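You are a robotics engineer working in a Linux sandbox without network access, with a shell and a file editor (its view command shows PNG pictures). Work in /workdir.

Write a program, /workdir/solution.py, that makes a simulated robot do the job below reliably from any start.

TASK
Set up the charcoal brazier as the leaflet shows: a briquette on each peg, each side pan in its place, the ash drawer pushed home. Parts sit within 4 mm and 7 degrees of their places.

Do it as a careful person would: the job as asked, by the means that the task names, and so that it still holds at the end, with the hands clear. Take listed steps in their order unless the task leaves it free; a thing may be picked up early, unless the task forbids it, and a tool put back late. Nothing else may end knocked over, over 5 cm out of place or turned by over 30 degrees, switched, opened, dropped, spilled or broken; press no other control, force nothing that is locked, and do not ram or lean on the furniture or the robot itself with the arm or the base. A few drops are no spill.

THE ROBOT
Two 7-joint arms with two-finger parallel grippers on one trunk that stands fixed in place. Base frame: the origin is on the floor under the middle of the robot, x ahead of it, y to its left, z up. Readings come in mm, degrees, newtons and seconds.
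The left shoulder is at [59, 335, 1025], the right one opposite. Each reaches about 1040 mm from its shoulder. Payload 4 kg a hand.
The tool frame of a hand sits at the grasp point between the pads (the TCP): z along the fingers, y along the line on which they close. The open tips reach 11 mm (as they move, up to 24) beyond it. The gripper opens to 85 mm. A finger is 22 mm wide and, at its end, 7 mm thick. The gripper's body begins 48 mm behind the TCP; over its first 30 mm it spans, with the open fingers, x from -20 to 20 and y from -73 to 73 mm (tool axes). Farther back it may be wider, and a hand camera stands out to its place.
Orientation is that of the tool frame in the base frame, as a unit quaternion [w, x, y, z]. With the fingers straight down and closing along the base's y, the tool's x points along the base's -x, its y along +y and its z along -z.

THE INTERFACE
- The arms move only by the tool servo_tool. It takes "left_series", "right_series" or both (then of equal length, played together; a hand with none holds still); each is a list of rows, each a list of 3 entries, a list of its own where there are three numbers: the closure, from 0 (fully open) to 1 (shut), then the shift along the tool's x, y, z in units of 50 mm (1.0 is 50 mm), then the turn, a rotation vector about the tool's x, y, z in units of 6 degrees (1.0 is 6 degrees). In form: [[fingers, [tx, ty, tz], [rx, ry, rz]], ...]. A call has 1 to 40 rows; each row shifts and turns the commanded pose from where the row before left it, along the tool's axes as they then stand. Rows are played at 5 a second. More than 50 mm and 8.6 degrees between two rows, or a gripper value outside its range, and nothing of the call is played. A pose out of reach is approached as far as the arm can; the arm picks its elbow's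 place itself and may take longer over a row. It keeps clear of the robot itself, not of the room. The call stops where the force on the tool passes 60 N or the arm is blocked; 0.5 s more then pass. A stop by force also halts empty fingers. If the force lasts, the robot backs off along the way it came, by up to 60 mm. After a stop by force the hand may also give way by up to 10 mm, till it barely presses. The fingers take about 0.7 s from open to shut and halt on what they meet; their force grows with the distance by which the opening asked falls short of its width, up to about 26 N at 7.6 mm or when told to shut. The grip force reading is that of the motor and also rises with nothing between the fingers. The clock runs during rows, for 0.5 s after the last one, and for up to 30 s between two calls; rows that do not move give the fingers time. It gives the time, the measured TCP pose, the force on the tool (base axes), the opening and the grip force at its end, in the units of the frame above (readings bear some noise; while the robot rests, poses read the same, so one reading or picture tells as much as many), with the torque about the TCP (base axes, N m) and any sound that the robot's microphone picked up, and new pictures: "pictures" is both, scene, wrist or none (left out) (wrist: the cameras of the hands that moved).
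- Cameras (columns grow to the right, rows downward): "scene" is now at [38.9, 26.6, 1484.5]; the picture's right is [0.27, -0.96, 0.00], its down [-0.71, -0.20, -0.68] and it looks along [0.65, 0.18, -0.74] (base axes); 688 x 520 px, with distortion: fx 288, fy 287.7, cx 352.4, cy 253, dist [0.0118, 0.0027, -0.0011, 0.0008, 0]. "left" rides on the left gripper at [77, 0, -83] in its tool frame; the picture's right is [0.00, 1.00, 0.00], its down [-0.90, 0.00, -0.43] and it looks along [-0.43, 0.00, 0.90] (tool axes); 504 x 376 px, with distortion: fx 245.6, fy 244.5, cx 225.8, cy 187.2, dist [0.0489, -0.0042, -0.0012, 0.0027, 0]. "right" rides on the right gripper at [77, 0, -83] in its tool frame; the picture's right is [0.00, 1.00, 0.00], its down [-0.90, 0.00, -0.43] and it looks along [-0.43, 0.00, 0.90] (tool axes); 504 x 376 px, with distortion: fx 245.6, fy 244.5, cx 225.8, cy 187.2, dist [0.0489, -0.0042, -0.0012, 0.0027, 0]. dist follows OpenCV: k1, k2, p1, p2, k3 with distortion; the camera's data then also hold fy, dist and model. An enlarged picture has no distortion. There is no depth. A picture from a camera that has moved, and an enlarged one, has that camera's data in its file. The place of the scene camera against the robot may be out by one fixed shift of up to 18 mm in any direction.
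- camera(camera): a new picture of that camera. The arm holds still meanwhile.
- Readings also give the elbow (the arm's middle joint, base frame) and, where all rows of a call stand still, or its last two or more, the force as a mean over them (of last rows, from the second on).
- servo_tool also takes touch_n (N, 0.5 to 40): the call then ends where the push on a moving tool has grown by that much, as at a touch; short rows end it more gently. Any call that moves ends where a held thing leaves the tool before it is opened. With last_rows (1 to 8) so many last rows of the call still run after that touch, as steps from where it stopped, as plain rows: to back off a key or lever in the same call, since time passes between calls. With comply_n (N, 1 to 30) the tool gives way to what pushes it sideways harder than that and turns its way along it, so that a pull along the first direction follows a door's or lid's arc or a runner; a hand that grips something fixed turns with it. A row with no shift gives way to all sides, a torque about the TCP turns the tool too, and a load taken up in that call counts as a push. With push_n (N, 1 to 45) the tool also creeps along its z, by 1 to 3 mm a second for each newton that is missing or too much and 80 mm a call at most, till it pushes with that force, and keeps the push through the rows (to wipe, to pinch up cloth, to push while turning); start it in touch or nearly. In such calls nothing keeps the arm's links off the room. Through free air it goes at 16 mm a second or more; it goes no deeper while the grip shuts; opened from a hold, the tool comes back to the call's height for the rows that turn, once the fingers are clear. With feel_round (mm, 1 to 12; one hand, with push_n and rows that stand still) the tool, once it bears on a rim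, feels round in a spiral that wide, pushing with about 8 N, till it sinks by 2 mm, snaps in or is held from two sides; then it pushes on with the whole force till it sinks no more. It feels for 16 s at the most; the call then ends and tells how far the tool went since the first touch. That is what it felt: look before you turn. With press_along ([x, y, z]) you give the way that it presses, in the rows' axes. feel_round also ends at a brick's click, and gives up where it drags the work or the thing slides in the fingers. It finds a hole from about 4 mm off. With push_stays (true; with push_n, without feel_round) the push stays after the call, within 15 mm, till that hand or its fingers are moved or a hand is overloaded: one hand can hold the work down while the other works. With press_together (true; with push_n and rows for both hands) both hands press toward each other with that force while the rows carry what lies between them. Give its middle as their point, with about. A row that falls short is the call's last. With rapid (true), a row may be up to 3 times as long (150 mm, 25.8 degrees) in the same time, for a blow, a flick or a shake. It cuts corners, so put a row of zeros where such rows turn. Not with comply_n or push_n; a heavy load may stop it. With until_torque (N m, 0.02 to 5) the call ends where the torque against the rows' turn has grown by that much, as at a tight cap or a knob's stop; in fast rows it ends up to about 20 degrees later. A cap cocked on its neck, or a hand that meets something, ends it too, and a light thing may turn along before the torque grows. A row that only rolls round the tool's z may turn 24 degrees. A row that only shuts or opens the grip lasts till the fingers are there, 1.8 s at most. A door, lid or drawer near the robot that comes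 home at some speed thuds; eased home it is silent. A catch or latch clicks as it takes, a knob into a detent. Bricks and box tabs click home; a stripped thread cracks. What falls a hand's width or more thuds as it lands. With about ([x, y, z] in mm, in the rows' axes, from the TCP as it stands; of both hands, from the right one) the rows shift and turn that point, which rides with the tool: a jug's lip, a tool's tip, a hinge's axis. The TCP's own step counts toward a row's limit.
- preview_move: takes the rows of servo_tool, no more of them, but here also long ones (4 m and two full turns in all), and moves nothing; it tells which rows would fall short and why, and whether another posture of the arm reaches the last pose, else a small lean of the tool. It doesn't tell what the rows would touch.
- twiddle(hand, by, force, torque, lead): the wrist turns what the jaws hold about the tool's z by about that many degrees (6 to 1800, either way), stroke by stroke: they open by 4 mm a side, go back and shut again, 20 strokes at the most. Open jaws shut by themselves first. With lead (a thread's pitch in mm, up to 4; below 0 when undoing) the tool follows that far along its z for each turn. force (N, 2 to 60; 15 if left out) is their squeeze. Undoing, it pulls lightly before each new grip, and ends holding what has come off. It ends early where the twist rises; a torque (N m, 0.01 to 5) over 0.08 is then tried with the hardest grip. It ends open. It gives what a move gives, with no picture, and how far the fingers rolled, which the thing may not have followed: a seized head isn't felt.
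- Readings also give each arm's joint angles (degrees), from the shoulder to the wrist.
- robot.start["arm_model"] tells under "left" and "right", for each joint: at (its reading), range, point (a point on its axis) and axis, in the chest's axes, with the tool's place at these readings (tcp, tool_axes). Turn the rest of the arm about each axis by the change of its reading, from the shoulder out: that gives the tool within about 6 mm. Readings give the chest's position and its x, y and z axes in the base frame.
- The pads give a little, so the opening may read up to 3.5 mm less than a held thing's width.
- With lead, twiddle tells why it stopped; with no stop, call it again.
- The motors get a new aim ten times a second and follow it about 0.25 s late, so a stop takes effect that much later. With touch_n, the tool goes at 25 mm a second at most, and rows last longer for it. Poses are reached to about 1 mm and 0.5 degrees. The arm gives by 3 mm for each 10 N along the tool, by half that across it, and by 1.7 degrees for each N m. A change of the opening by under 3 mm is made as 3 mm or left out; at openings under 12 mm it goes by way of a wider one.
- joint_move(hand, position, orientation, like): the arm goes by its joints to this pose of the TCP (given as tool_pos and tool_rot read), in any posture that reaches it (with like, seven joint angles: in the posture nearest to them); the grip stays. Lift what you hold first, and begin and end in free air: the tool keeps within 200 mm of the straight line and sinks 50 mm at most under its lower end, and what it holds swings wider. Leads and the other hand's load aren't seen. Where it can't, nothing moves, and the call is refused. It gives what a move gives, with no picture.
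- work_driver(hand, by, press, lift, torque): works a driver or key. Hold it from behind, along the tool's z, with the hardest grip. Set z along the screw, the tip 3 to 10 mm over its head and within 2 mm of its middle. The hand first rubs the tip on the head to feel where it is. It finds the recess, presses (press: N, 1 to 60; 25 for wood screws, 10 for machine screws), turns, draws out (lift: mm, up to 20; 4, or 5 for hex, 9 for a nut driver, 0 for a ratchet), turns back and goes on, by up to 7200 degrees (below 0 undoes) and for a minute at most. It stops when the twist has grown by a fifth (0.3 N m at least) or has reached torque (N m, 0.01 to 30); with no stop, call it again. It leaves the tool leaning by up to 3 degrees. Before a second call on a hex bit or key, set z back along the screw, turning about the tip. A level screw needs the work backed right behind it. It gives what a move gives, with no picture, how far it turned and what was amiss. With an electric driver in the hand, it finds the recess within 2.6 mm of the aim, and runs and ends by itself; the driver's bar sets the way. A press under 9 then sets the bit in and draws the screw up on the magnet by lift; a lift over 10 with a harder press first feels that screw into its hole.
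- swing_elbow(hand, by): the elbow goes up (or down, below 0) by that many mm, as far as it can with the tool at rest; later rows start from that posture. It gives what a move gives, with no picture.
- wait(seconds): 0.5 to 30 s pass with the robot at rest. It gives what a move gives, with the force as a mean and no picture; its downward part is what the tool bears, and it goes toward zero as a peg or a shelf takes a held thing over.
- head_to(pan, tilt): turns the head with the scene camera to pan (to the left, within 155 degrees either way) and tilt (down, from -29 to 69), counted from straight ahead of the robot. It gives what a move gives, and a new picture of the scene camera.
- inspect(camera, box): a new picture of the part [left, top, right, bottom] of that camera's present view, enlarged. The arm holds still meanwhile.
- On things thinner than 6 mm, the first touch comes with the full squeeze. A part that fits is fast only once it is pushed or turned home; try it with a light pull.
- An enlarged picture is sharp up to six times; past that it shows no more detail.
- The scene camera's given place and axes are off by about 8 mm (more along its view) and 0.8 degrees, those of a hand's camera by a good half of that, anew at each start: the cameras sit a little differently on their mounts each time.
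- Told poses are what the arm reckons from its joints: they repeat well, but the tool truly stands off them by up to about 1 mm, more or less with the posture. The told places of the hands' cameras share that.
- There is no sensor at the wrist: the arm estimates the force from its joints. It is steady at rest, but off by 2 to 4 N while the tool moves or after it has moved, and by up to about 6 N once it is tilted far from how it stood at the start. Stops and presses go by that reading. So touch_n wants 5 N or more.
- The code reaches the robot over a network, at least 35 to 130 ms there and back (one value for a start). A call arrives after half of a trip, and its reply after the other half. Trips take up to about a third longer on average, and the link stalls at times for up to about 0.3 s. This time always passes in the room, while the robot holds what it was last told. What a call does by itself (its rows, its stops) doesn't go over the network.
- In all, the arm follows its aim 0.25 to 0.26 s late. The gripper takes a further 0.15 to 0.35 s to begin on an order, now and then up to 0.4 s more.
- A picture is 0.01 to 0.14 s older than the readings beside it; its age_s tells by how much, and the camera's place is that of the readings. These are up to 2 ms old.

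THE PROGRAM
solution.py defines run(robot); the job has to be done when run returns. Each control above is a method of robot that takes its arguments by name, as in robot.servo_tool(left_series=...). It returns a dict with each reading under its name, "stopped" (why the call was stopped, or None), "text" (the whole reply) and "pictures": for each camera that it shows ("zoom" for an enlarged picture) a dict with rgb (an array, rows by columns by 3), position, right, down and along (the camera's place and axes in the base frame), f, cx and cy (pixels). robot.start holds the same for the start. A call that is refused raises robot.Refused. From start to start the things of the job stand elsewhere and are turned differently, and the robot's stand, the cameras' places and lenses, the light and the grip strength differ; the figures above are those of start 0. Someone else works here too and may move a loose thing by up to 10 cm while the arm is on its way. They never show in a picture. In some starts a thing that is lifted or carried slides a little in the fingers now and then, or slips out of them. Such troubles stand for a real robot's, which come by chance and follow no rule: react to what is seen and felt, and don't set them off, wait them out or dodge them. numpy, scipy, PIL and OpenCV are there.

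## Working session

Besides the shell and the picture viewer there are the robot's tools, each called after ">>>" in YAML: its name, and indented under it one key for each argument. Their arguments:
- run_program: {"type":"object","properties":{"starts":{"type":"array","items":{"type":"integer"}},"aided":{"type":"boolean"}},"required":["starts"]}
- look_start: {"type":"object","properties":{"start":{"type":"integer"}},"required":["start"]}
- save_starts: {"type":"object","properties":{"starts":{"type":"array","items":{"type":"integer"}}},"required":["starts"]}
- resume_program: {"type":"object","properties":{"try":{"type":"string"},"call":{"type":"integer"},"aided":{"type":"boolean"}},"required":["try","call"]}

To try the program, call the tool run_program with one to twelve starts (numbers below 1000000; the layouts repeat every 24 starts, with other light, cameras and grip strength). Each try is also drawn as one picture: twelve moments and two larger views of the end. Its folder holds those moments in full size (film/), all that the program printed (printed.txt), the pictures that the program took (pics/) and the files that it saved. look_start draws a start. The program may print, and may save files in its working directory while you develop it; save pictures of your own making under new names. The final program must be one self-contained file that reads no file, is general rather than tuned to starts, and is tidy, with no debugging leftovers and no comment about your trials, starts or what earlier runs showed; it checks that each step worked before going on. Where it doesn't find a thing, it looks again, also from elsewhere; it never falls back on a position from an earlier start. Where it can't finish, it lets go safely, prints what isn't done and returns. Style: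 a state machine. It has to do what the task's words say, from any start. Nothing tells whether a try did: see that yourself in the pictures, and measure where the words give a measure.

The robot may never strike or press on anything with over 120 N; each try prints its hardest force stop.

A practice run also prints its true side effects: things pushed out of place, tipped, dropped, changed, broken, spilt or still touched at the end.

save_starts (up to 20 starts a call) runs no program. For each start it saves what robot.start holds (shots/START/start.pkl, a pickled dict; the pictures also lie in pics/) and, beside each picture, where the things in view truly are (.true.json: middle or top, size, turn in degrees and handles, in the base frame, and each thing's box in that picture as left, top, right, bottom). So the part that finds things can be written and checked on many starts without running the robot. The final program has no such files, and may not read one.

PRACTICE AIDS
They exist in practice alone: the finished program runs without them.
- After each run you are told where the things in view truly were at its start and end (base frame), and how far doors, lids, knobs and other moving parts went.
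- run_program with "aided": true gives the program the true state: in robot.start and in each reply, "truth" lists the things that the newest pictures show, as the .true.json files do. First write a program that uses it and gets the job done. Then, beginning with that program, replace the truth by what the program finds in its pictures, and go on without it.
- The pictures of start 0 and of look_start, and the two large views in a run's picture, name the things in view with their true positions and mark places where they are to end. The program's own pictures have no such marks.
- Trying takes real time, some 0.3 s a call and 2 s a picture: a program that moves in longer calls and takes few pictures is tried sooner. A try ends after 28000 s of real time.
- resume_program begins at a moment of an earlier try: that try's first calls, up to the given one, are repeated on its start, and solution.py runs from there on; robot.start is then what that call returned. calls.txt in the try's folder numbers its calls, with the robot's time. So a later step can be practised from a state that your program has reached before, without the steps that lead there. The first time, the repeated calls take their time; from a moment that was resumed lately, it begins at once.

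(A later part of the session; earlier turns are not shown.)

```bash
cd /workdir && ls && wc -l src/*.py && cat src/1_geometry.py src/2_parts.py
```

```text
build.py
dev.py
dump.py
exp
m.png
m0.png
m1.png
m2.png
m3.png
pics
runs
shots
solution.py
src
src_dev.py
start0
t1.py
t2.py
t3.py
t4.py
t5.py
t6.py
t_loc.py
t_plan.py
  246 src/1_geometry.py
  143 src/2_parts.py
  433 src/3_vision.py
  209 src/4_planning.py
  129 src/5_motion.py
  423 src/6_job.py
 1583 total
"""Set up the charcoal brazier as its leaflet shows.

The leaflet's order is: fire grate, six briquettes, kimchi and corn pans, chilli and garlic pans,
grill plate, ash drawer. Each part is found with the hand cameras by fitting its shape to the
pictures, carried to its seat (by way of the table where one grip cannot do it) and checked there.

Lengths are in mm and angles in degrees. A pose is a 4 x 4 matrix, in the base frame unless said
otherwise; most helpers also take stacks of poses.
"""
from collections import namedtuple
from functools import lru_cache
from itertools import product

import cv2
import numpy as np
from numpy.linalg import inv, norm
from scipy.spatial.transform import Rotation


# ------------------------------------------------------------------------------------------ poses

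def unit(v):
    return v / np.maximum(norm(v, axis=-1, keepdims=True), 1e-9)


def dot(a, b):
    return (a * b).sum(-1)


def pose(shift=(0, 0, 0), turn=(0, 0, 0)):
    """The pose of a shift and a rotation vector."""
    shift, turn = np.broadcast_arrays(np.asarray(shift, float), np.asarray(turn, float))
    T = np.zeros(shift.shape[:-1] + (4, 4))
    rotation = Rotation.from_rotvec(np.radians(turn.reshape(-1, 3)))
    T[..., :3, :3] = rotation.as_matrix().reshape(T[..., :3, :3].shape)
    T[..., :3, 3] = shift
    T[..., 3, 3] = 1
    return T


X, Y, Z = np.eye(3)
FINGERS_DOWN = pose(turn=180 * X)


def spin(angle):
    return pose(turn=np.multiply.outer(angle, Z))


def raised(T, height):
    return pose(np.multiply.outer(height, Z)) @ T


def backed(tool, distance):
    """The tool drawn back along its fingers."""
    return tool @ pose(np.multiply.outer(distance, -Z))


def apply(T, points):
    return points @ np.swapaxes(T[..., :3, :3], -1, -2) + (T[:3, 3] if T.ndim == 2 else T[..., None, :3, 3])


def rotvec(T):
    return Rotation.from_matrix(T[..., :3, :3]).as_rotvec(degrees=True)


def between(A, B):
    """Shift and rotation vector that lead from A to B, in A's axes."""
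    step = inv(A) @ B
    return np.r_[step[:3, 3], rotvec(step)]


def angle_of(a, b):
    return np.degrees(np.arccos(np.clip(dot(unit(a), unit(b)), -1, 1)))


def bearing(v):
    return np.degrees(np.arctan2(v[..., 1], v[..., 0]))


def swing(a, b):
    """The rotation vector of the shortest turn from direction a to direction b."""
    return unit(np.cross(a, b)) * angle_of(a, b)


def arc(radius, z=0.0, start=0, end=360, count=12):
    a = np.radians(np.linspace(start, end, count, endpoint=end - start < 360))
    return np.c_[radius * np.cos(a), radius * np.sin(a), np.full(count, z)]


def lattice(*axes):
    return np.array(list(product(*axes)), float)


# ------------------------------------------------------------------------------------------- hand

OPEN = 85.0
LENS = np.array([77.0, 0.0, -83.0])
LENS_AXIS = unit(np.array([-0.43, 0.0, 0.90]))


def fingertip(gap):
    """How far the tips reach beyond the TCP at this opening."""
    return np.sqrt(57.5 ** 2 - (gap / 2 - 5.7) ** 2) - 33


@lru_cache(maxsize=None)
def hand_balls(gap):
    """The hand as balls (x, y, z, radius) in the tool frame."""
    pad, tip = gap / 2, fingertip(gap)
    joints = np.array([[pad + 7.5, tip - 44.5], [pad + 25.5, tip - 51], [62, -63 - gap * 0.28], [13, -77]])
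    finger = [lattice((-11, 0, 11), (pad, pad + 7), [tip], [0]),
              lattice((-7.5, 0, 7.5), [pad + 3.5], tip - np.arange(3.5, 18, 4.5), [3.7]),
              lattice((-5, 5), [pad + 6], tip - np.arange(22, 42, 6), [6.3])]
    for a, b, sides, count in ((0, 1, (-6, 6), 3), (1, 2, (-3, 3), 5), (0, 3, (-12, 0, 12), 6)):
        finger += [lattice(sides, [y], [z], [8.5]) for y, z in np.linspace(joints[a], joints[b], count)]
    finger = np.vstack(finger)
    body = [lattice([0], (-22, 0, 22), [-84], [24]), lattice([0], [0], (-115, -140, -170), [41]),
            lattice([0], [0], (-205, -240, -275, -310), [50]), lattice([58], (-28, 0, 28), [-168], [27]),
            [[79, 0, -104, 26], [-38, 0, -106, 30]]]
    return np.vstack([finger, finger * [1, -1, 1, 1]] + body)


def grip_at(point, heading, tilt, width, past):
    """The tool with its pads on a point and its tips `past` beyond it.

    The camera stands toward the heading, and the fingers lean that way by the tilt.
    """
    return pose(point) @ spin(heading) @ pose(turn=-tilt * Y) @ FINGERS_DOWN @ pose((past - fingertip(width)) * Z)


# ----------------------------------------------------------------------------------------- solids

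def polygon_distance(corners, points):
    """Signed distance of plane points from a polygon."""
    side = np.roll(corners, -1, 0) - corners
    x, y = points[:, :1] - corners[:, 0], points[:, 1:] - corners[:, 1]
    t = np.clip((x * side[:, 0] + y * side[:, 1]) / dot(side, side), 0, 1)
    distance = np.hypot(x - t * side[:, 0], y - t * side[:, 1]).min(1)
    crossing = ((y < 0) != (y < side[:, 1])) & ((x * side[:, 1] < y * side[:, 0]) == (side[:, 1] > 0))
    return np.where(crossing.sum(1) % 2, -distance, distance)


def intersected(a, b):
    return np.where((a > 0) & (b > 0), np.hypot(a, b), np.maximum(a, b))


class Turned:
    """A profile of (radius, z) corners swept round z, by `half` degrees either way from x."""

    def __init__(self, profile, steps, at=np.eye(4), half=180):
        self.profile, self.at, self.half = np.array(profile, float), at, half
        m, rings = len(profile), steps + (half < 180)
        self.vertices = apply(at, np.stack([arc(r, z, -half, half, rings) for r, z in profile], 1).reshape(-1, 3))
        self.faces = [[i * m + j, (i + 1) % rings * m + j, (i + 1) % rings * m + (j + 1) % m, i * m + (j + 1) % m]
                      for i in range(steps) for j in range(m)]
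        if half < 180:
            self.faces += [list(range(m)), list(range(rings * m - 1, steps * m - 1, -1))]

    def distance(self, points):
        p = apply(inv(self.at), points)
        r = np.hypot(p[:, 0], p[:, 1])
        distance = polygon_distance(self.profile, np.c_[r, p[:, 2]])
        if self.half < 180:
            return intersected(distance, r * np.sin(np.radians(np.minimum(abs(bearing(p)) - self.half, 90))))
        return distance


class Extruded:
    """A convex outline drawn up from one height to another."""

    def __init__(self, outline, low, high, at=np.eye(4)):
        self.outline, self.low, self.high, self.at = np.array(outline, float), low, high, at
        n = len(outline)
        self.vertices = apply(at, np.array([[x, y, z] for z in (low, high) for x, y in outline], float))
        self.faces = [[i, (i + 1) % n, n + (i + 1) % n, n + i] for i in range(n)]
        self.faces += [list(range(n - 1, -1, -1)), list(range(n, 2 * n))]

    def distance(self, points):
        p = apply(inv(self.at), points)
        return intersected(polygon_distance(self.outline, p[:, :2]),
                           np.maximum(self.low - p[:, 2], p[:, 2] - self.high))


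def block(x0, x1, y0, y1, z0, z1, at=np.eye(4)):
    return Extruded([(x0, y0), (x1, y0), (x1, y1), (x0, y1)], z0, z1, at)


class Shape:
    """A rigid thing: its solids, the edges that a camera can see, and the ways to grip it.

    `lines` are marks on its surface, as (from, to, surface normal). `period` is the turn about z
    after which it looks the same. `grips` are (tool pose, width between the pads, cost).
    """

    SPREAD = 12  # the jaws open this much wider than what they take

    def __init__(self, solids, spacing, period=360, lines=(), grips=()):
        self.solids, self.period = solids, period
        self.vertices = np.vstack([solid.vertices for solid in solids])
        self.centre = (self.vertices.min(0) + self.vertices.max(0)) / 2
        self.radius = norm(self.vertices - self.centre, axis=1).max()
        self.triangles = np.array([solid.vertices[[face[0], face[i], face[i + 1]]] for solid in solids
                                   for face in solid.faces for i in range(1, len(face) - 1)])
        edges = [edge for solid in solids for edge in self.edges(solid)]
        edges += [(a, b, normal, normal, True) for a, b, normal in lines]
        samples = [np.r_[a + t * (b - a), unit(b - a), left, right, sharp] for a, b, left, right, sharp in edges
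                   for count in [max(1, round(norm(b - a) / spacing))] for t in (np.arange(count) + 0.5) / count]
        self.points, self.tangents, self.left, self.right, sharp = np.split(np.array(samples), [3, 6, 9, 12], 1)
        self.sharp = sharp[:, 0] > 0
        sparse = np.unique(np.floor(self.points / 14), axis=0, return_index=True)[1]
        self.skin = np.c_[self.points[sparse], np.zeros(len(sparse))]
        self.grips = Grips(*map(np.array, zip(*[grip for grip in grips if self.admits(*grip[:2])]))) if grips else None

    @staticmethod
    def edges(solid):
        """A solid's edges as (from, to, normals of the two faces, whether it is a crease)."""
        normals = {}
        for face in solid.faces:
            corners = solid.vertices[face]
            normal = unit(np.cross(corners, np.roll(corners, -1, 0)).sum(0).round(6))
            for pair in zip(face, face[1:] + face[:1]):
                normals.setdefault(tuple(sorted(pair)), []).append(normal)
        for pair, (left, right) in normals.items():
            a, b = solid.vertices[list(pair)]
            if norm(b - a) > 0.5 and min(norm(left), norm(right)) > 0.5 and left @ right < 0.9999:
                yield a, b, left, right, left @ right < 0.8

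    def distance(self, points, within):
        """Distance of points (in the shape's frame) from it; infinite where it is well over `within`."""
        distance = np.full(len(points), np.inf)
        for solid in self.solids:
            outside = np.maximum(solid.vertices.min(0) - points, points - solid.vertices.max(0)).max(1)
            near = np.flatnonzero(outside < within)
            if len(near):
                distance[near] = np.minimum(distance[near], solid.distance(points[near]))
        return distance

    def admits(self, tool, width):
        """Whether the open hand gets to this grip without touching the shape."""
        balls = hand_balls(round(width + self.SPREAD))
        points = apply(backed(tool, [0, 12, 24]), balls[:, :3]).reshape(-1, 3)
        radii = np.tile(balls[:, 3], 3)
        return (self.distance(points, radii + 3) - radii).min() > 1.5


Grips = namedtuple("Grips", "tools widths costs")


# ------------------------------------------------------------------------------------------ parts

def lean_cost(tilt):
    """Upright fingers are best, and a camera over the hand is better than one under it."""
    return (tilt / 45) ** 2 * (1 if tilt > 0 else 1.6)


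def brazier_shape():
    """The ash drawer's slot opens toward -x."""
    trough = Turned([(82, 78), (131.4, 78), (131.4, 105.8), (127.7, 105.8), (127.7, 84), (82, 84)], 72)
    bowl = Turned([(42, 50), (82, 50), (82, 108), (76, 108), (76, 64), (64.5, 64), (61, 60), (61, 56), (42, 56)], 60)
    dividers = [block(82, 127.7, -1, 1, 84, 97, spin(angle)) for angle in (45, 135, 225, 315)]
    housing = [block(-116, 75, -60, 60, 4, 12), block(-116, 75, -60, -45, 12, 50), block(-116, 75, 45, 60, 12, 50),
               block(-116, -60, -45, 45, 44, 50)]
    return Shape([trough, bowl] + dividers + housing, 4)


def grate_shape():
    disc = Turned([(0, 0), (58.5, 0), (59.9, 1.5), (59.9, 8), (0, 8)], 60)
    post = Turned([(0, 8), (6.9, 8), (6.9, 42.8), (5.7, 44), (0, 44)], 20)
    pegs = [Turned([(0, 8), (3.6, 8), (3.6, 16), (1.7, 20), (0, 20)], 12, pose(foot)) for foot in arc(41, count=6)]
    ribs = [(*apply(spin(angle), lattice((22, 52), [side], [8.3])), Z)
            for angle in range(30, 360, 60) for side in (-1.5, 1.5)]
    grips = [(grip_at((0, 0, 32), heading, tilt, 14, 11), 14, lean_cost(tilt))
             for heading in range(0, 360, 15) for tilt in (0, 10, 20, 30, 40, 50, 60)]
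    return Shape([disc, post] + pegs, 2.5, 60, ribs, grips)


def plate_shape():
    dome = [(81, 10), (52, 19.5), (27, 24.8), (10, 26.5)]
    body = Turned([(0, 0), (72, 0), (72, 6), (81, 6)] + dome + [(0, 26.5)], 60)
    knob = Turned([(0, 26.5), (9.8, 26.5), (9.8, 47.2), (8, 49), (0, 49)], 20)
    slots = [(*apply(spin(angle), np.array([[a, side, za], [b, side, zb]])), Z) for angle in range(0, 360, 15)
             for side in (-0.9, 0.9) for a, za, b, zb in ((28, 25, 52, 20), (52, 20, 70, 14.2))]
    grips = [(grip_at((0, 0, 39 + tilt / 25), heading, tilt, 20, 9), 20, lean_cost(tilt))
             for heading in range(0, 360, 15) for tilt in (0, 15, 30, 42, 54, 62, 69, 75)]
    return Shape([body, knob], 4, 15, slots, grips)


def briquette_shape():
    """Upright, with flats toward +x and -x. Grips on two corners serve to stand a lying one up."""
    bore = [(a, b, normal) for z, normal in ((36, Z), (0, -Z)) for rim in [arc(5.3, z, count=18)]
            for a, b in zip(rim, np.roll(rim, 1, 0))]
    grips = [(grip_at((0, 0, 25 - abs(tilt) / 20), heading, tilt, 32, 9), 32, lean_cost(tilt))
             for heading in range(30, 360, 60) for tilt in (-40, -30, -20, -12, -6, 0, 6, 12, 20, 30, 40, 50, 60, 68)]
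    grips += [(grip_at((0, 0, 20), heading, tilt, width, 5), width, lean_cost(tilt) + 2)
              for headings, width in ((range(0, 360, 60), 37), (range(30, 360, 60), 32))
              for heading in headings for tilt in (-70, -60, -50, -40, -30, -20, 20, 30, 40, 50, 60, 70)]
    return Shape([Extruded(arc(18.4, 0, 30, 390, 6)[:, :2], 0, 36)], 2, 60, bore, grips)


PAN_CENTRE = pose(-93.4 * X)


def pan_shape():
    """A quarter ring that bulges toward +x; the pads take its two curved walls."""
    body = Turned([(87.3, 0), (122.3, 0), (125.2, 6), (124.4, 34), (85.2, 34), (84.4, 6)], 36, PAN_CENTRE, 43)
    grips = [(PAN_CENTRE @ spin(along) @ grip_at((104.8, 0, 42 - depth - 8), heading, tilt, 42, 0), 42,
              lean_cost(tilt) * 1.5 + (along / 35) ** 2 + cost)
             for along in (-32, -24, -12, 0, 12, 24, 32) for heading in (90, 270)
             for tilt in (-30, -20, -10, 0, 10, 20, 28, 36, 45, 55) for depth, cost in ((15, 0), (11, 0.6))]
    return Shape([body], 3, grips=grips)


def drawer_shape():
    """The handle is toward -x. It is taken by the handle, or pinched by a wall."""
    wall = [(-64, -42), (96.5, -42), (97, -40), (-64, -40)]
    corner = [(96.5, -42), (104, -37.5), (102, -36.5), (97, -40)]
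    outlines = [wall, corner] + [[(x, -y) for x, y in reversed(outline)] for outline in (wall, corner)]
    solids = [Extruded(outline, 0, 28) for outline in outlines]
    solids += [block(102, 104, -37.5, 37.5, 0, 28), block(-65, 103, -41, 41, 1, 2), block(-68, -64, -48, 48, 0, 35),
               block(-104, -68, -7.5, 7.5, 8.5, 27.5)]
    tilts = (-50, -40, -30, -20, -10, 0, 10, 20, 30, 40, 50, 60)
    holds = [((-87, 0, 19), 0, 16, 0), ((-95, 0, 19), 0, 16, 0.5), ((103, 0, 20), 90, 2, 2)]
    holds += [((x, y, 20), 0, 2, 1) for x in (-30, 10) for y in (-41, 41)]
    holds += [((-66, y, 27), 90, 6, 2) for y in (-25, 25)]
    grips = [(grip_at(point, heading + side, tilt, width, 10 - abs(tilt) / 15), width, lean_cost(tilt) / 2 + cost)
             for point, heading, width, cost in holds for side in (0, 180) for tilt in tilts]
    return Shape(solids, 4, grips=grips)


def leaflet_shape():
    """A stand that leans back toward +x from the foot of its face."""
    return Shape([Extruded([(0, 0), (190, 0), (97, 265)], -210, 210, pose(turn=90 * X))], 10)


def drawer_pushes():
    """Tool poses, in the drawer's frame, with an edge of the shut fingertips at the handle's end."""
    pushes = [(pose((-104, 0, 18), roll * X) @ grip_at((0, 0, 0), side, tilt * sign, 0, 0) @ pose(-11 * sign * X), 0,
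               (roll / 60) ** 2 + ((tilt - 35) / 40) ** 2)
              for roll in (-70, -60, -50, -35, -20, 0, 20, 35, 50, 60, 70) for tilt in (0, 5, 10, 15, 20, 30, 40, 50)
              for side, sign in ((0, 1), (180, -1))]
    return Grips(*map(np.array, zip(*pushes)))


BRAZIER, GRATE, PLATE, BRIQUETTE = brazier_shape(), grate_shape(), plate_shape(), briquette_shape()
PAN, DRAWER, LEAFLET, PUSHES = pan_shape(), drawer_shape(), leaflet_shape(), drawer_pushes()
END_OVER_END = pose(36 * Z, 180 * X)  # a briquette is the same either way up

# Seats in the brazier's frame, but a briquette's in the grate's.
GRATE_SEAT = pose(56 * Z)
PEG_SEATS = spin(np.arange(0, 360, 60)) @ pose((41, 0, 8))
PAN_SEATS = {food: spin(angle) @ pose(84 * Z) @ inv(PAN_CENTRE)
             for food, angle in (("kimchi", 0), ("corn", -90), ("chilli", 180), ("garlic", 90))}
PLATE_SEAT = pose(102 * Z)
DRAWER_SEAT = pose((-52, 0, 12))
DRAWER_TRAVEL = 168
BOARD = 8  # thickness of the boards that the parts may lie on


class Thing:
    """Something on the table; its pose is None while it is not known."""

    def __init__(self, name, shape, seat=None, colour=None):
        self.name, self.shape, self.seat, self.colour = name, shape, seat, colour
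        self.pose = None
        self.seated = False
        self.setbacks = 0

    @property
    def centre(self):
        return apply(self.pose, self.shape.centre)

    @property
    def foot(self):
        return apply(self.pose, self.shape.vertices)[:, 2].min()


def clearance(balls, poses, things, floor):
    """How far balls, given in the frame of each of the poses, keep from the things and the floor."""
    points = apply(poses, balls[:, :3])
    radii = np.broadcast_to(balls[:, 3], points.shape[:-1]).ravel()
    flat = points.reshape(-1, 3)
    distance = flat[:, 2] - floor
    for thing in things:
        offset = flat - thing.centre
        near = np.flatnonzero(np.einsum("ij,ij->i", offset, offset) < (thing.shape.radius + radii + 25) ** 2)
        if len(near):
            local = apply(inv(thing.pose), flat[near])
            distance[near] = np.minimum(distance[near], thing.shape.distance(local, radii[near] + 25))
    return (distance - radii).reshape(points.shape[:-1]).min(-1)
```

```bash
cd /workdir && cat src/3_vision.py
```

```text
# ----------------------------------------------------------------------------------------- vision

# Colours are ranges of log brightness, log red/green and log green/blue, counted from the table's wood.
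COLOURS = {
    "wood": ((-0.6, 0.3), (-0.06, 0.08), (-0.1, 0.1)),
    "board": ((-0.2, 0.6), (-0.36, -0.22), (-0.55, -0.33)),
    "white": ((0.2, 1.2), (-0.4, -0.18), (-0.55, -0.22)),
    "steel": ((-0.7, 1.0), (-0.42, -0.18), (-0.65, -0.35)),
    "dark": ((-3.0, -0.45), (-0.42, -0.12), (-0.65, -0.3)),
    "rust": ((-1.8, 0.3), (0.1, 0.7), (-0.1, 0.7)),
    "brass": ((-1.0, 0.4), (-0.2, 0.12), (0.22, 1.2)),
    "yellow": ((-0.3, 0.6), (-0.32, -0.08), (0.12, 1.3)),
    "red": ((-0.9, 0.2), (0.33, 1.2), (-0.2, 0.7)),
    "green": ((-1.2, 0.1), (-1.2, -0.5), (0.1, 1.2)),
}
COLOUR_SLACK = np.array([0.15, 0.06, 0.08], np.float32)
FAINT = 0.035  # the log contrast per pixel of an edge that is just visible

# Seen from above, a shape has its colour at the core points, not at those around, and edges at its rim's height.
Look = namedtuple("Look", "core around rim")
LOOKS = {
    BRAZIER: Look(np.vstack([arc(r, 106, count=24) for r in (95, 120)]),
                  np.vstack([arc(r, 106, count=24) for r in (70, 150)]), 106),
    GRATE: Look(np.vstack([arc(r, 8, count=r // 3) for r in (15, 35, 52)]), arc(72, 8, count=24), 8),
    PLATE: Look(np.vstack([arc(r, 10, count=r // 3) for r in (25, 50, 72)]), arc(95, 10, count=24), 10),
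    BRIQUETTE: Look(np.vstack([arc(r, 20, count=r) for r in (4, 11)]), arc(30, 20, count=18), 36),
    PAN: Look(apply(PAN_CENTRE, np.vstack([arc(r, 34, -39, 39, 14) for r in (93, 105, 117)])),
              apply(PAN_CENTRE, np.vstack([arc(r, 34, -50, 50, 14) for r in (75, 135)]
                                          + [arc(r, 34, -50, 50, 2) for r in (90, 100, 110, 120)])), 34),
    DRAWER: Look(lattice(range(-50, 100, 20), (-30, 0, 30), [28]), lattice((-110, 125), (-30, 30), [28]), 28),
    LEAFLET: Look(lattice((15, 60), range(-190, 191, 38), [0]), lattice((-15, -50), range(-190, 191, 38), [0]), 0),
}


def signs_of(shape, colour):
    """What to look for in overhead maps: (layer, weight, points[, edge directions])."""
    core, around, height = LOOKS[shape]
    rim = shape.sharp & (abs(shape.points[:, 2] - height) < 2.5) & (abs(shape.tangents[:, 2]) < 0.1)
    share = {DRAWER: 0.25, BRIQUETTE: 1, LEAFLET: 1}.get(shape, 0.7)
    signs = [(colour, share, core), (colour, -share * (0 if shape is DRAWER else 0.8), around)]
    if shape is DRAWER:
        signs += [("dark", 0.2, lattice((-95, -86, -77), (-3, 3), [28]))]
    if shape is LEAFLET:
        signs = [(name, weight / 2, points) for name, weight, points in signs]
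        signs += [(colour, 0.5, lattice((45, 65), range(-190, 191, 38), [150]))]
    return signs + [("edges", 1.5 * (1 - share), shape.points[rim], shape.tangents[rim])] * (share < 1)


def blurred(image, sigma):
    return cv2.GaussianBlur(image, (0, 0), sigma)


def edge_field(image):
    """For each pixel a vector at twice the angle of its edge's normal, of length 1 at a clear edge."""
    gx, gy = (cv2.Sobel(image, cv2.CV_32F, *order, scale=1 / 8) for order in ((1, 0), (0, 1)))
    xx, yy = dot(gx, gx), dot(gy, gy)
    return np.dstack([xx - yy, 2 * dot(gx, gy)]) / (xx + yy + FAINT ** 2)[..., None]


def edge_code(tangents):
    """What the edge field reads on a clear edge that runs along these plane directions."""
    x, y = np.moveaxis(unit(tangents), -1, 0)
    return np.stack([y * y - x * x, -2 * x * y], -1)


def hidden(eye, points, triangles):
    """Which points lie behind one of the triangles, seen from the eye."""
    a, b, c = np.moveaxis(triangles - eye, 1, 0)
    volume = dot(a, np.cross(b, c))
    a, b, c, volume = (values[volume < -1e-6] for values in (a, b, c, volume))
    u, v, w = (unit(points - eye) @ np.cross(p, q).T for p, q in ((a, b), (b, c), (c, a)))
    distance = norm(points - eye, axis=1, keepdims=True) - 0.8
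    return ((u < 0) & (v < 0) & (w < 0) & (volume > (u + v + w) * distance)).any(1)


class Camera:
    """How a camera truly sits against its told pose, and how it renders the table's wood."""

    def __init__(self, name):
        self.name = name
        self.mount, self.doubt = np.eye(4), 12
        self.wood = np.array([4.6, 0.46, 0.65], np.float32)

    def balance(self, views):
        tones = np.vstack([view.tones[::3, ::3].reshape(-1, 3) for view in views])
        for width in (1.5, 1, 0.7, 0.5):
            near = (abs(tones - self.wood) < width * np.array([0.4, 0.08, 0.1])).all(1)
            if near.sum() > 100:
                self.wood = np.median(tones[near], 0)


class View:
    """A picture, freed of distortion, with the camera that took it."""

    def __init__(self, picture, camera, tool=None, gap=OPEN):
        self.camera = camera
        self.told = pose(picture["position"])
        self.told[:3, :3] = Rotation.from_matrix(np.c_[picture["right"], picture["down"], picture["along"]]).as_matrix()
        self.lens = np.array([[picture["f"], 0, picture["cx"]], [0, picture.get("fy", picture["f"]), picture["cy"]], Z])
        self.size = picture["rgb"].shape[1::-1]
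        source = cv2.initUndistortRectifyMap(self.lens, np.array(picture.get("dist", np.zeros(5)), float), None,
                                             self.lens, self.size, cv2.CV_32FC1)
        self.rgb = rgb = cv2.remap(blurred(picture["rgb"].astype(np.float32), 0.6), *source, cv2.INTER_LINEAR)
        self.image = np.log(rgb + 10)
        red, green, blue = cv2.split(np.log(rgb + 4))
        self.tones = np.dstack([(red + green + blue) / 3, red - green, green - blue])
        self.clear = cv2.remap(np.ones(rgb.shape[:2], np.float32), *source, cv2.INTER_LINEAR).astype(np.uint8)
        self.clear = cv2.erode(self.clear, np.ones((5, 5)), borderValue=0)
        if tool is not None:
            balls = hand_balls(round(gap))
            for centre, radius in zip(apply(inv(self.pose) @ tool, balls[:, :3]), balls[:, 3] + camera.doubt):
                if centre[2] > radius + 10:
                    middle = tuple(int(value) for value in self.pixels(centre).round())
                    cv2.circle(self.clear, middle, int(self.lens[0, 0] * radius / centre[2]), 0, -1)
        self.layers = {}

    @property
    def pose(self):
        return self.told @ self.camera.mount

    def pixels(self, points):
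        """Where points in the camera's frame lie in the picture."""
        return points[..., :2] / np.maximum(points[..., 2:], 1) * self.lens.diagonal()[:2] + self.lens[:2, 2]

    def read(self, layer, pixels):
        """A layer's values at the pixels, and whether these are in clear view."""
        u, v = np.moveaxis(np.clip(pixels + 0.5, 0, np.subtract(self.size, 1)).astype(int), -1, 0)
        return layer[v, u], self.clear[v, u]

    def colour(self, name):
        """How well each pixel has this colour, from 0 to 1."""
        if name not in self.layers:
            low, high = np.transpose(COLOURS[name]).astype(np.float32) + self.camera.wood
            excess = np.maximum(np.maximum(low - self.tones, self.tones - high), 0) / COLOUR_SLACK
            self.layers[name] = np.exp(-dot(excess, excess))
        return self.layers[name]

    def edges(self, sigma):
        if sigma not in self.layers:
            self.layers[sigma] = blurred(edge_field(self.image) * self.clear[..., None], sigma)
        return self.layers[sigma]

    def outline(self, shape, poses, samples):
        """Pixels and picture directions of a shape's edge samples, and which of them the shape shows."""
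        local = inv(self.pose) @ poses
        points = apply(local, shape.points[samples])
        tangents = shape.tangents[samples] @ np.swapaxes(local[..., :3, :3], -1, -2)
        along = tangents[..., :2] - tangents[..., 2:] * points[..., :2] / np.maximum(points[..., 2:], 1)
        sight = inv(local)[..., None, :3, 3] - shape.points[samples]
        left, right = dot(sight, shape.left[samples]) > 0, dot(sight, shape.right[samples]) > 0
        return self.pixels(points), along, (left != right) | (left & shape.sharp[samples])

    def unhidden(self, shape, at, things, samples):
        """Those of a shape's samples that neither it nor one of the things covers."""
        eye, centre = self.pose[:3, 3], apply(at, shape.centre)
        points = apply(at, shape.points[samples])
        free = ~(hidden(eye, points, apply(at, shape.triangles)) & self.outline(shape, at, samples)[2])
        for thing in things:
            share = np.clip((thing.centre - eye) @ (centre - eye) / norm(centre - eye) ** 2, 0, 1)
            if norm(eye + share * (centre - eye) - thing.centre) < thing.shape.radius + shape.radius:
                free &= ~hidden(eye, points, apply(thing.pose, thing.shape.triangles))
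        return samples[free]

    def match(self, shape, at, things, reach):
        """The picture's edges next to a shape's visible samples: samples, pixels, normals and strengths."""
        pixels, _, shown = self.outline(shape, at, slice(None))
        samples = np.flatnonzero(shown & (self.read(self.clear, pixels)[1] > 0))
        samples = self.unhidden(shape, at, things, samples[::len(samples) // 700 + 1])
        if not len(samples):
            return samples, np.zeros((0, 2)), np.zeros((0, 2)), np.zeros(0)
        pixels, along, _ = self.outline(shape, at, samples)
        along = unit(along)
        normals = along @ [[0, 1], [-1, 0]]
        steps = np.arange(-reach - 1, reach + 1.1, 0.5)
        lines = [pixels[:, None] + side * along[:, None] + steps[:, None] * normals[:, None] for side in (-1.5, 0, 1.5)]
        profile = sum(cv2.remap(self.rgb, line.astype(np.float32), None, cv2.INTER_LINEAR,
                                borderMode=cv2.BORDER_REPLICATE) for line in lines) / 3
        slope = norm(profile[:, 2:] - profile[:, :-2], axis=2)
        before, here, after, steps = slope[:, :-2], slope[:, 1:-1], slope[:, 2:], steps[2:-2]
        contrast = (here >= before) * (here > after) * here / (profile[:, 2:-2].mean(2) + 10)
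        best = (np.minimum(contrast, 0.25) ** 0.7 * np.exp(-1.4 * (steps / reach) ** 2)).argmax(1)
        before, here, after, contrast = (values[np.arange(len(best)), best] for values in (before, here, after, contrast))
        offsets = steps[best] + (contrast > 0) * 0.25 * (before - after) / np.minimum(before - 2 * here + after, -1e-6)
        strengths = contrast ** 2 / (contrast ** 2 + FAINT ** 2)
        return samples, pixels + offsets[:, None] * normals, normals, strengths


# A fit's quality is the share of its edges that the pictures bear out; `seen` is the share in view.
Fit = namedtuple("Fit", "pose quality seen")


def adjust(shape, views, place, spread, things=(), reaches=(4, 2.5, 2, 1.5)):
    """Parameters, each within about its spread of zero, that put a shape's edges on those of the pictures.

    `place(x, view)` is the shape's pose for the parameters x, as that view's camera has to see it.
    """
    x, nudges = np.zeros(len(spread)), np.vstack([np.zeros(len(spread)), np.eye(len(spread)) * 0.01])
    for reach in reaches:
        matches = [view.match(shape, place(x, view), things, reach) for view in views]
        strengths = np.concatenate([match[3] for match in matches])
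        weights = strengths * 120 / max(len(strengths) / len(views), 60)
        for _ in range(3):
            misses = np.concatenate([
                dot(view.pixels(apply(inv(view.pose) @ place(x + nudges, view), shape.points[samples])) - found, normals)
                for view, (samples, found, normals, _) in zip(views, matches)], 1)
            slopes = (misses[1:] - misses[0]) / 0.01
            pull = slopes * weights / (1 + (misses[0] / max(reach / 5, 0.4)) ** 2) / len(spread) * 6 / 4
            x = x - np.linalg.solve(pull @ slopes.T + np.diag(spread ** -2.0), pull @ misses[0] + x / spread ** 2)
    quality = (strengths / (1 + (misses[0] / 0.8) ** 4)).sum() / (len(strengths) + 8)
    shown = sum(view.outline(shape, place(x, view), slice(None))[2].sum() for view in views)
    return x, quality, len(strengths) / min(shown, 700 * len(views))


def moved(start, pivot, x):
    """A pose shifted by x[:3] and turned by x[3:], both about and along the pivot's axes."""
    return pivot @ pose(x[..., :3], x[..., 3:6]) @ inv(pivot) @ start


def fit(shape, start, views, spread, things=(), pivot=None, reaches=(4, 2.5, 2, 1.5)):
    pivot = pose(apply(start, shape.centre)) if pivot is None else pivot
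    x, quality, seen = adjust(shape, views, lambda x, _: moved(start, pivot, x), np.array(spread, float), things, reaches)
    return Fit(moved(start, pivot, x), quality, seen)


def agreement(shape, poses, view, samples, sigma):
    """How much of the shape's edges the view shows at each of the poses, and how much it could show."""
    pixels, along, shown = view.outline(shape, poses, samples)
    field, clear = view.read(view.edges(sigma), pixels)
    weights = np.minimum(norm(along, axis=-1), 1) * shown * clear
    return np.array([(dot(field, edge_code(along)) * weights).sum(-1), weights.sum(-1)])


def hunt(shape, starts, views, spread, things=(), pivot=None, colour=None):
    """The pose, within about the spread of one of the starts, that agrees best with the views."""
    random = np.random.default_rng(0)
    pivot = pose(apply(starts[0], shape.centre)) if pivot is None else pivot
    some = random.permutation(len(shape.points))[:900]
    if shape is BRIQUETTE:
        samples = [some[:220]] * len(views)
    else:
        samples = [view.unhidden(shape, starts[0], things, some[view.outline(shape, starts[0], some)[2]])[:220]
                   for view in views]
    inside = LOOKS[shape].core
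    poses = starts
    for sigma, scale in ((2.5, 1), (2.5, 0.5), (1.5, 0.3), (1.5, 0.2), (0.8, 0.12), (0.8, 0.07)):
        count = 900 if scale == 1 else 300
        steps = random.normal(size=(count, 6)) * spread * scale
        poses = np.concatenate([poses, moved(poses[np.arange(count) % len(poses)], pivot, steps)])
        found, possible = sum(agreement(shape, poses, view, chosen, sigma) for view, chosen in zip(views, samples))
        scores = found / (possible + 0.15 * possible.max() + 1)
        if colour:
            values, clear = np.concatenate([view.read(view.colour(colour), view.pixels(apply(inv(view.pose) @ poses, inside)))
                                            for view in views], -1)
            scores += 0.3 * (values * clear).sum(-1) / (clear.sum(-1) + 1)
        poses = poses[np.argsort(-scores)[:int(40 * scale) + 3]]
    return poses[0]


class Overhead:
    """Level maps of a square, in colours and edges, merged from several views."""

    def __init__(self, views, centre, half, cell):
        self.views, self.cell, self.count = views, cell, 2 * round(half / cell)
        self.corner = np.asarray(centre[:2]) - self.count * cell / 2
        self.maps = {}

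    def points(self, height):
        steps = np.arange(self.count, dtype=np.float32) * self.cell
        return np.dstack(np.broadcast_arrays(steps + self.corner[0], steps[:, None] + self.corner[1], height))

    def warp(self, view, layer, height):
        plane = np.c_[np.eye(4)[:, :2] * self.cell, np.r_[self.corner, height, 1]]
        return cv2.warpPerspective(layer, view.lens @ inv(view.pose)[:3] @ plane, (self.count, self.count),
                                   flags=cv2.INTER_LINEAR | cv2.WARP_INVERSE_MAP)

    def weight(self, view, height):
        """Near and steep views count most."""
        sight = self.points(height) - view.pose[:3, 3]
        ahead = sight @ view.pose[:3, 2] > 0
        clear = self.warp(view, view.clear.astype(np.float32), height)
        return (ahead * clear * (1000 * sight[..., 2] / dot(sight, sight)) ** 4).astype(np.float32)[..., None]

    def layer(self, name, height):
        """The map of a colour or of the edges at a height; zero where no view shows it."""
        if (name, height) not in self.maps:
            if height not in self.maps:
                weights = [self.weight(view, height) for view in self.views]
                self.maps[height] = weights / (sum(weights) + 1e-3)
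            if name == "edges":
                layers = [edge_field(self.warp(view, view.image, height)) for view in self.views]
            else:
                layers = [self.warp(view, view.colour(name), height)[..., None] for view in self.views]
            merged = blurred(sum(w * layer for w, layer in zip(self.maps[height], layers)), 1)
            self.maps[name, height] = np.atleast_3d(merged)
        return self.maps[name, height]

    def peaks(self, signs, turns, level):
        """Level poses at which the signs are borne out, with their scores, the best first."""
        best, best_turn = np.full((self.count, self.count), -1.0), np.zeros((self.count, self.count))
        for turn in turns:
            score = 0
            for name, weight, points, *tangents in signs:
                cells = (apply(spin(turn), points)[:, :2] / self.cell).round().astype(int)
                size = abs(cells).max()
                values = edge_code(apply(spin(turn), tangents[0])[:, :2]) if tangents else np.ones((len(points), 1))
                kernel = np.zeros((2 * size + 1, 2 * size + 1, values.shape[1]), np.float32)
                np.add.at(kernel, (cells[:, 1] + size, cells[:, 0] + size), values * weight / len(points))
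                layer = self.layer(name, round(level + points[0, 2]))
                score = score + sum(cv2.filter2D(layer[..., k], -1, kernel[..., k], borderType=cv2.BORDER_CONSTANT)
                                    for k in range(values.shape[1]))
            best_turn[score > best] = turn
            best = np.maximum(best, score)
        size = 2 * round(12 / self.cell) + 1
        top = (best == cv2.dilate(best, np.ones((size, size)))) & (best > 0.3)
        order = np.argsort(-best[top])
        return list(zip(best[top][order], pose(self.points(level)[top][order]) @ spin(best_turn[top][order])))


def clearest(views, point, count):
    """The views that show a point from nearest, with nothing of the hand in the way."""
    def merit(view):
        local = apply(inv(view.pose), point + arc(25, count=6))
        return view.read(view.clear, view.pixels(local))[1].mean() ** 2 * (local[0, 2] > 0) / norm(local[0])
    return [view for view in sorted(views, key=merit, reverse=True)[:count] if merit(view) > 0]


def tilt_of(T):
    return angle_of(T[..., :3, 2], Z)


def levelled(T, about):
    """The pose turned upright about one of its points."""
    return moved(T, pose(apply(T, about)), np.r_[0, 0, 0, swing(T[:3, 2], Z)])


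def briquette_stances(centre):
    """Upright and leaning poses of a briquette, and lying ones."""
    turns = spin(np.arange(0, 60, 15))
    leans = pose(turn=np.vstack([np.zeros((4, 3)), arc(14, count=8), arc(27, count=12)]))
    lying = spin(np.arange(0, 180, 10)) @ pose(turn=90 * Y)
    stances = (leans[:, None] @ turns).reshape(-1, 4, 4), np.concatenate([lying, lying @ spin(20), lying @ spin(40)])
    return [pose(centre) @ stance @ pose(-BRIQUETTE.centre) for stance in stances]


def pin_down(thing, guess, views, things, slack=4):
    """The fit of a thing that stands within about `slack` of the guess, level or leaning."""
    shape = thing.shape
    lean = 1 if shape in (BRAZIER, LEAFLET) else 4
    spread = np.array([slack, slack, lean, lean, lean, min(slack, 8) * 100 / max(shape.radius, 100)])
    if shape is BRIQUETTE:
        starts = briquette_stances(apply(guess, shape.centre))
    elif shape.period < 360:
        starts = [guess @ spin(np.arange(0, shape.period, 3))]
    else:
        starts = [guess[None]]
    guesses = [guess] + [hunt(shape, start, views, spread, things, colour=thing.colour) for start in starts]
    fits = [fit(shape, start, views, spread, things) for start in guesses]
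    best = fits[np.argmax([found.quality + 0.02 * (found is fits[0]) for found in fits])]
    if tilt_of(best.pose) > 12:
        return best
    level = fit(shape, levelled(best.pose, shape.centre), views, (2, 2, lean, 0.01, 0.01, 3), things, reaches=(3, 2, 1.5))
    return level if lean == 1 or level.quality > best.quality - 0.025 else best


def facing(views, brazier):
    """The brazier's pose, turned so that its dividers and its slot are where the views show them."""
    points = BRAZIER.points
    dividers = np.flatnonzero((points[:, 2] > 96) & (abs(dot(BRAZIER.tangents, unit(points * [1, 1, 0]))) > 0.9))
    turned = brazier @ spin(np.arange(90))
    turned = turned[sum(agreement(BRAZIER, turned, view, dividers, 1)[0] for view in views).argmax()]
    mouth = np.flatnonzero((points[:, 2] < 51) & (points[:, 0] < -85))
    return max(turned @ spin(np.arange(0, 360, 90)), key=lambda T: sum(
        agreement(BRAZIER, T, view, view.unhidden(BRAZIER, T, (), mouth), 1)[0] for view in views))


def calibrate(views, brazier, spread):
    """Find how the views' cameras sit, and return the fit of the brazier that they all show."""
    cameras = list(dict.fromkeys(view.camera for view in views))

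    def mounts(x, camera):
        part = x[..., 6 * cameras.index(camera) + 6:]
        return camera.mount @ pose(part[..., :3], part[..., 3:6])

    def place(x, view):
        return view.pose @ inv(view.told @ mounts(x, view.camera)) @ moved(brazier, brazier, x)

    spreads = np.array([10, 10, spread, 0.01, 0.01, 3] + [6, 6, 9, 0.6, 0.6, 0.6] * len(cameras))
    x, quality, seen = adjust(BRAZIER, views, place, spreads, reaches=(12, 9, 6, 4, 3, 2, 2, 1.5))
    for camera in cameras:
        camera.mount, camera.doubt = mounts(x, camera), 3
    return Fit(moved(brazier, brazier, x), quality, seen)


class Ground:
    """Where the table top is bare wood or bare board, as gathered from all views."""

    HALF, CELL = 800, 5

    def __init__(self, centre):
        self.centre, self.table = centre[:2], centre[2]
        self.votes = 0

    def note(self, views):
        self.grid = Overhead(views, self.centre, self.HALF, self.CELL)
        self.votes += np.dstack([self.grid.layer("wood", self.table), self.grid.layer("board", self.table + BOARD)])

    def top(self):
        """Cells of the table: the hull of the wood that hangs together with that next to the brazier."""
        wood = cv2.morphologyEx((self.votes[..., 0] > 0.6).astype(np.uint8), cv2.MORPH_OPEN, np.ones((3, 3)))
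        labels = cv2.connectedComponents(wood | (self.votes[..., 1] > 0.6))[1]
        near = norm(self.grid.points(0)[..., :2] - self.centre, axis=-1) < 220
        wood &= np.isin(labels, labels[near & (wood > 0)])
        top = np.zeros_like(wood)
        return cv2.fillConvexPoly(top, cv2.convexHull(cv2.findNonZero(wood)), 1) if wood.any() else top

    def at(self, layer, points):
        u, v = np.moveaxis(np.clip((points[..., :2] - self.grid.corner) / self.CELL + 0.5, 0, len(layer) - 1), -1, 0)
        return layer[v.astype(int), u.astype(int)]

    def spots(self, shape, others):
        """Poses in which a shape stands on one level, clear of the others and of the table's edge."""
        inner, spots = cv2.erode(self.top(), np.ones((7, 7))), []
        sole = shape.skin[shape.skin[:, 2] < 15, :3]
        for kind, height in enumerate((self.table, self.table + BOARD)):
            bare = (self.votes[..., kind] > 0.5) & (self.votes[..., kind] > 3 * self.votes[..., 1 - kind])
            bare = cv2.erode(cv2.morphologyEx(bare * inner, cv2.MORPH_CLOSE, np.ones((3, 3))), np.ones((5, 5)))
            places = self.grid.points(height)[::5, ::5][bare[::5, ::5] > 0]
            poses = (pose(places)[:, None] @ spin(np.arange(0, shape.period, 15))).reshape(-1, 4, 4)
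            spots.append(poses[self.at(bare, apply(poses, sole)).all(1)])
        spots = np.random.default_rng(0).permutation(np.concatenate(spots))[:2500]
        return spots[clearance(shape.skin, spots, others, -np.inf) > 20] if len(spots) else spots
```

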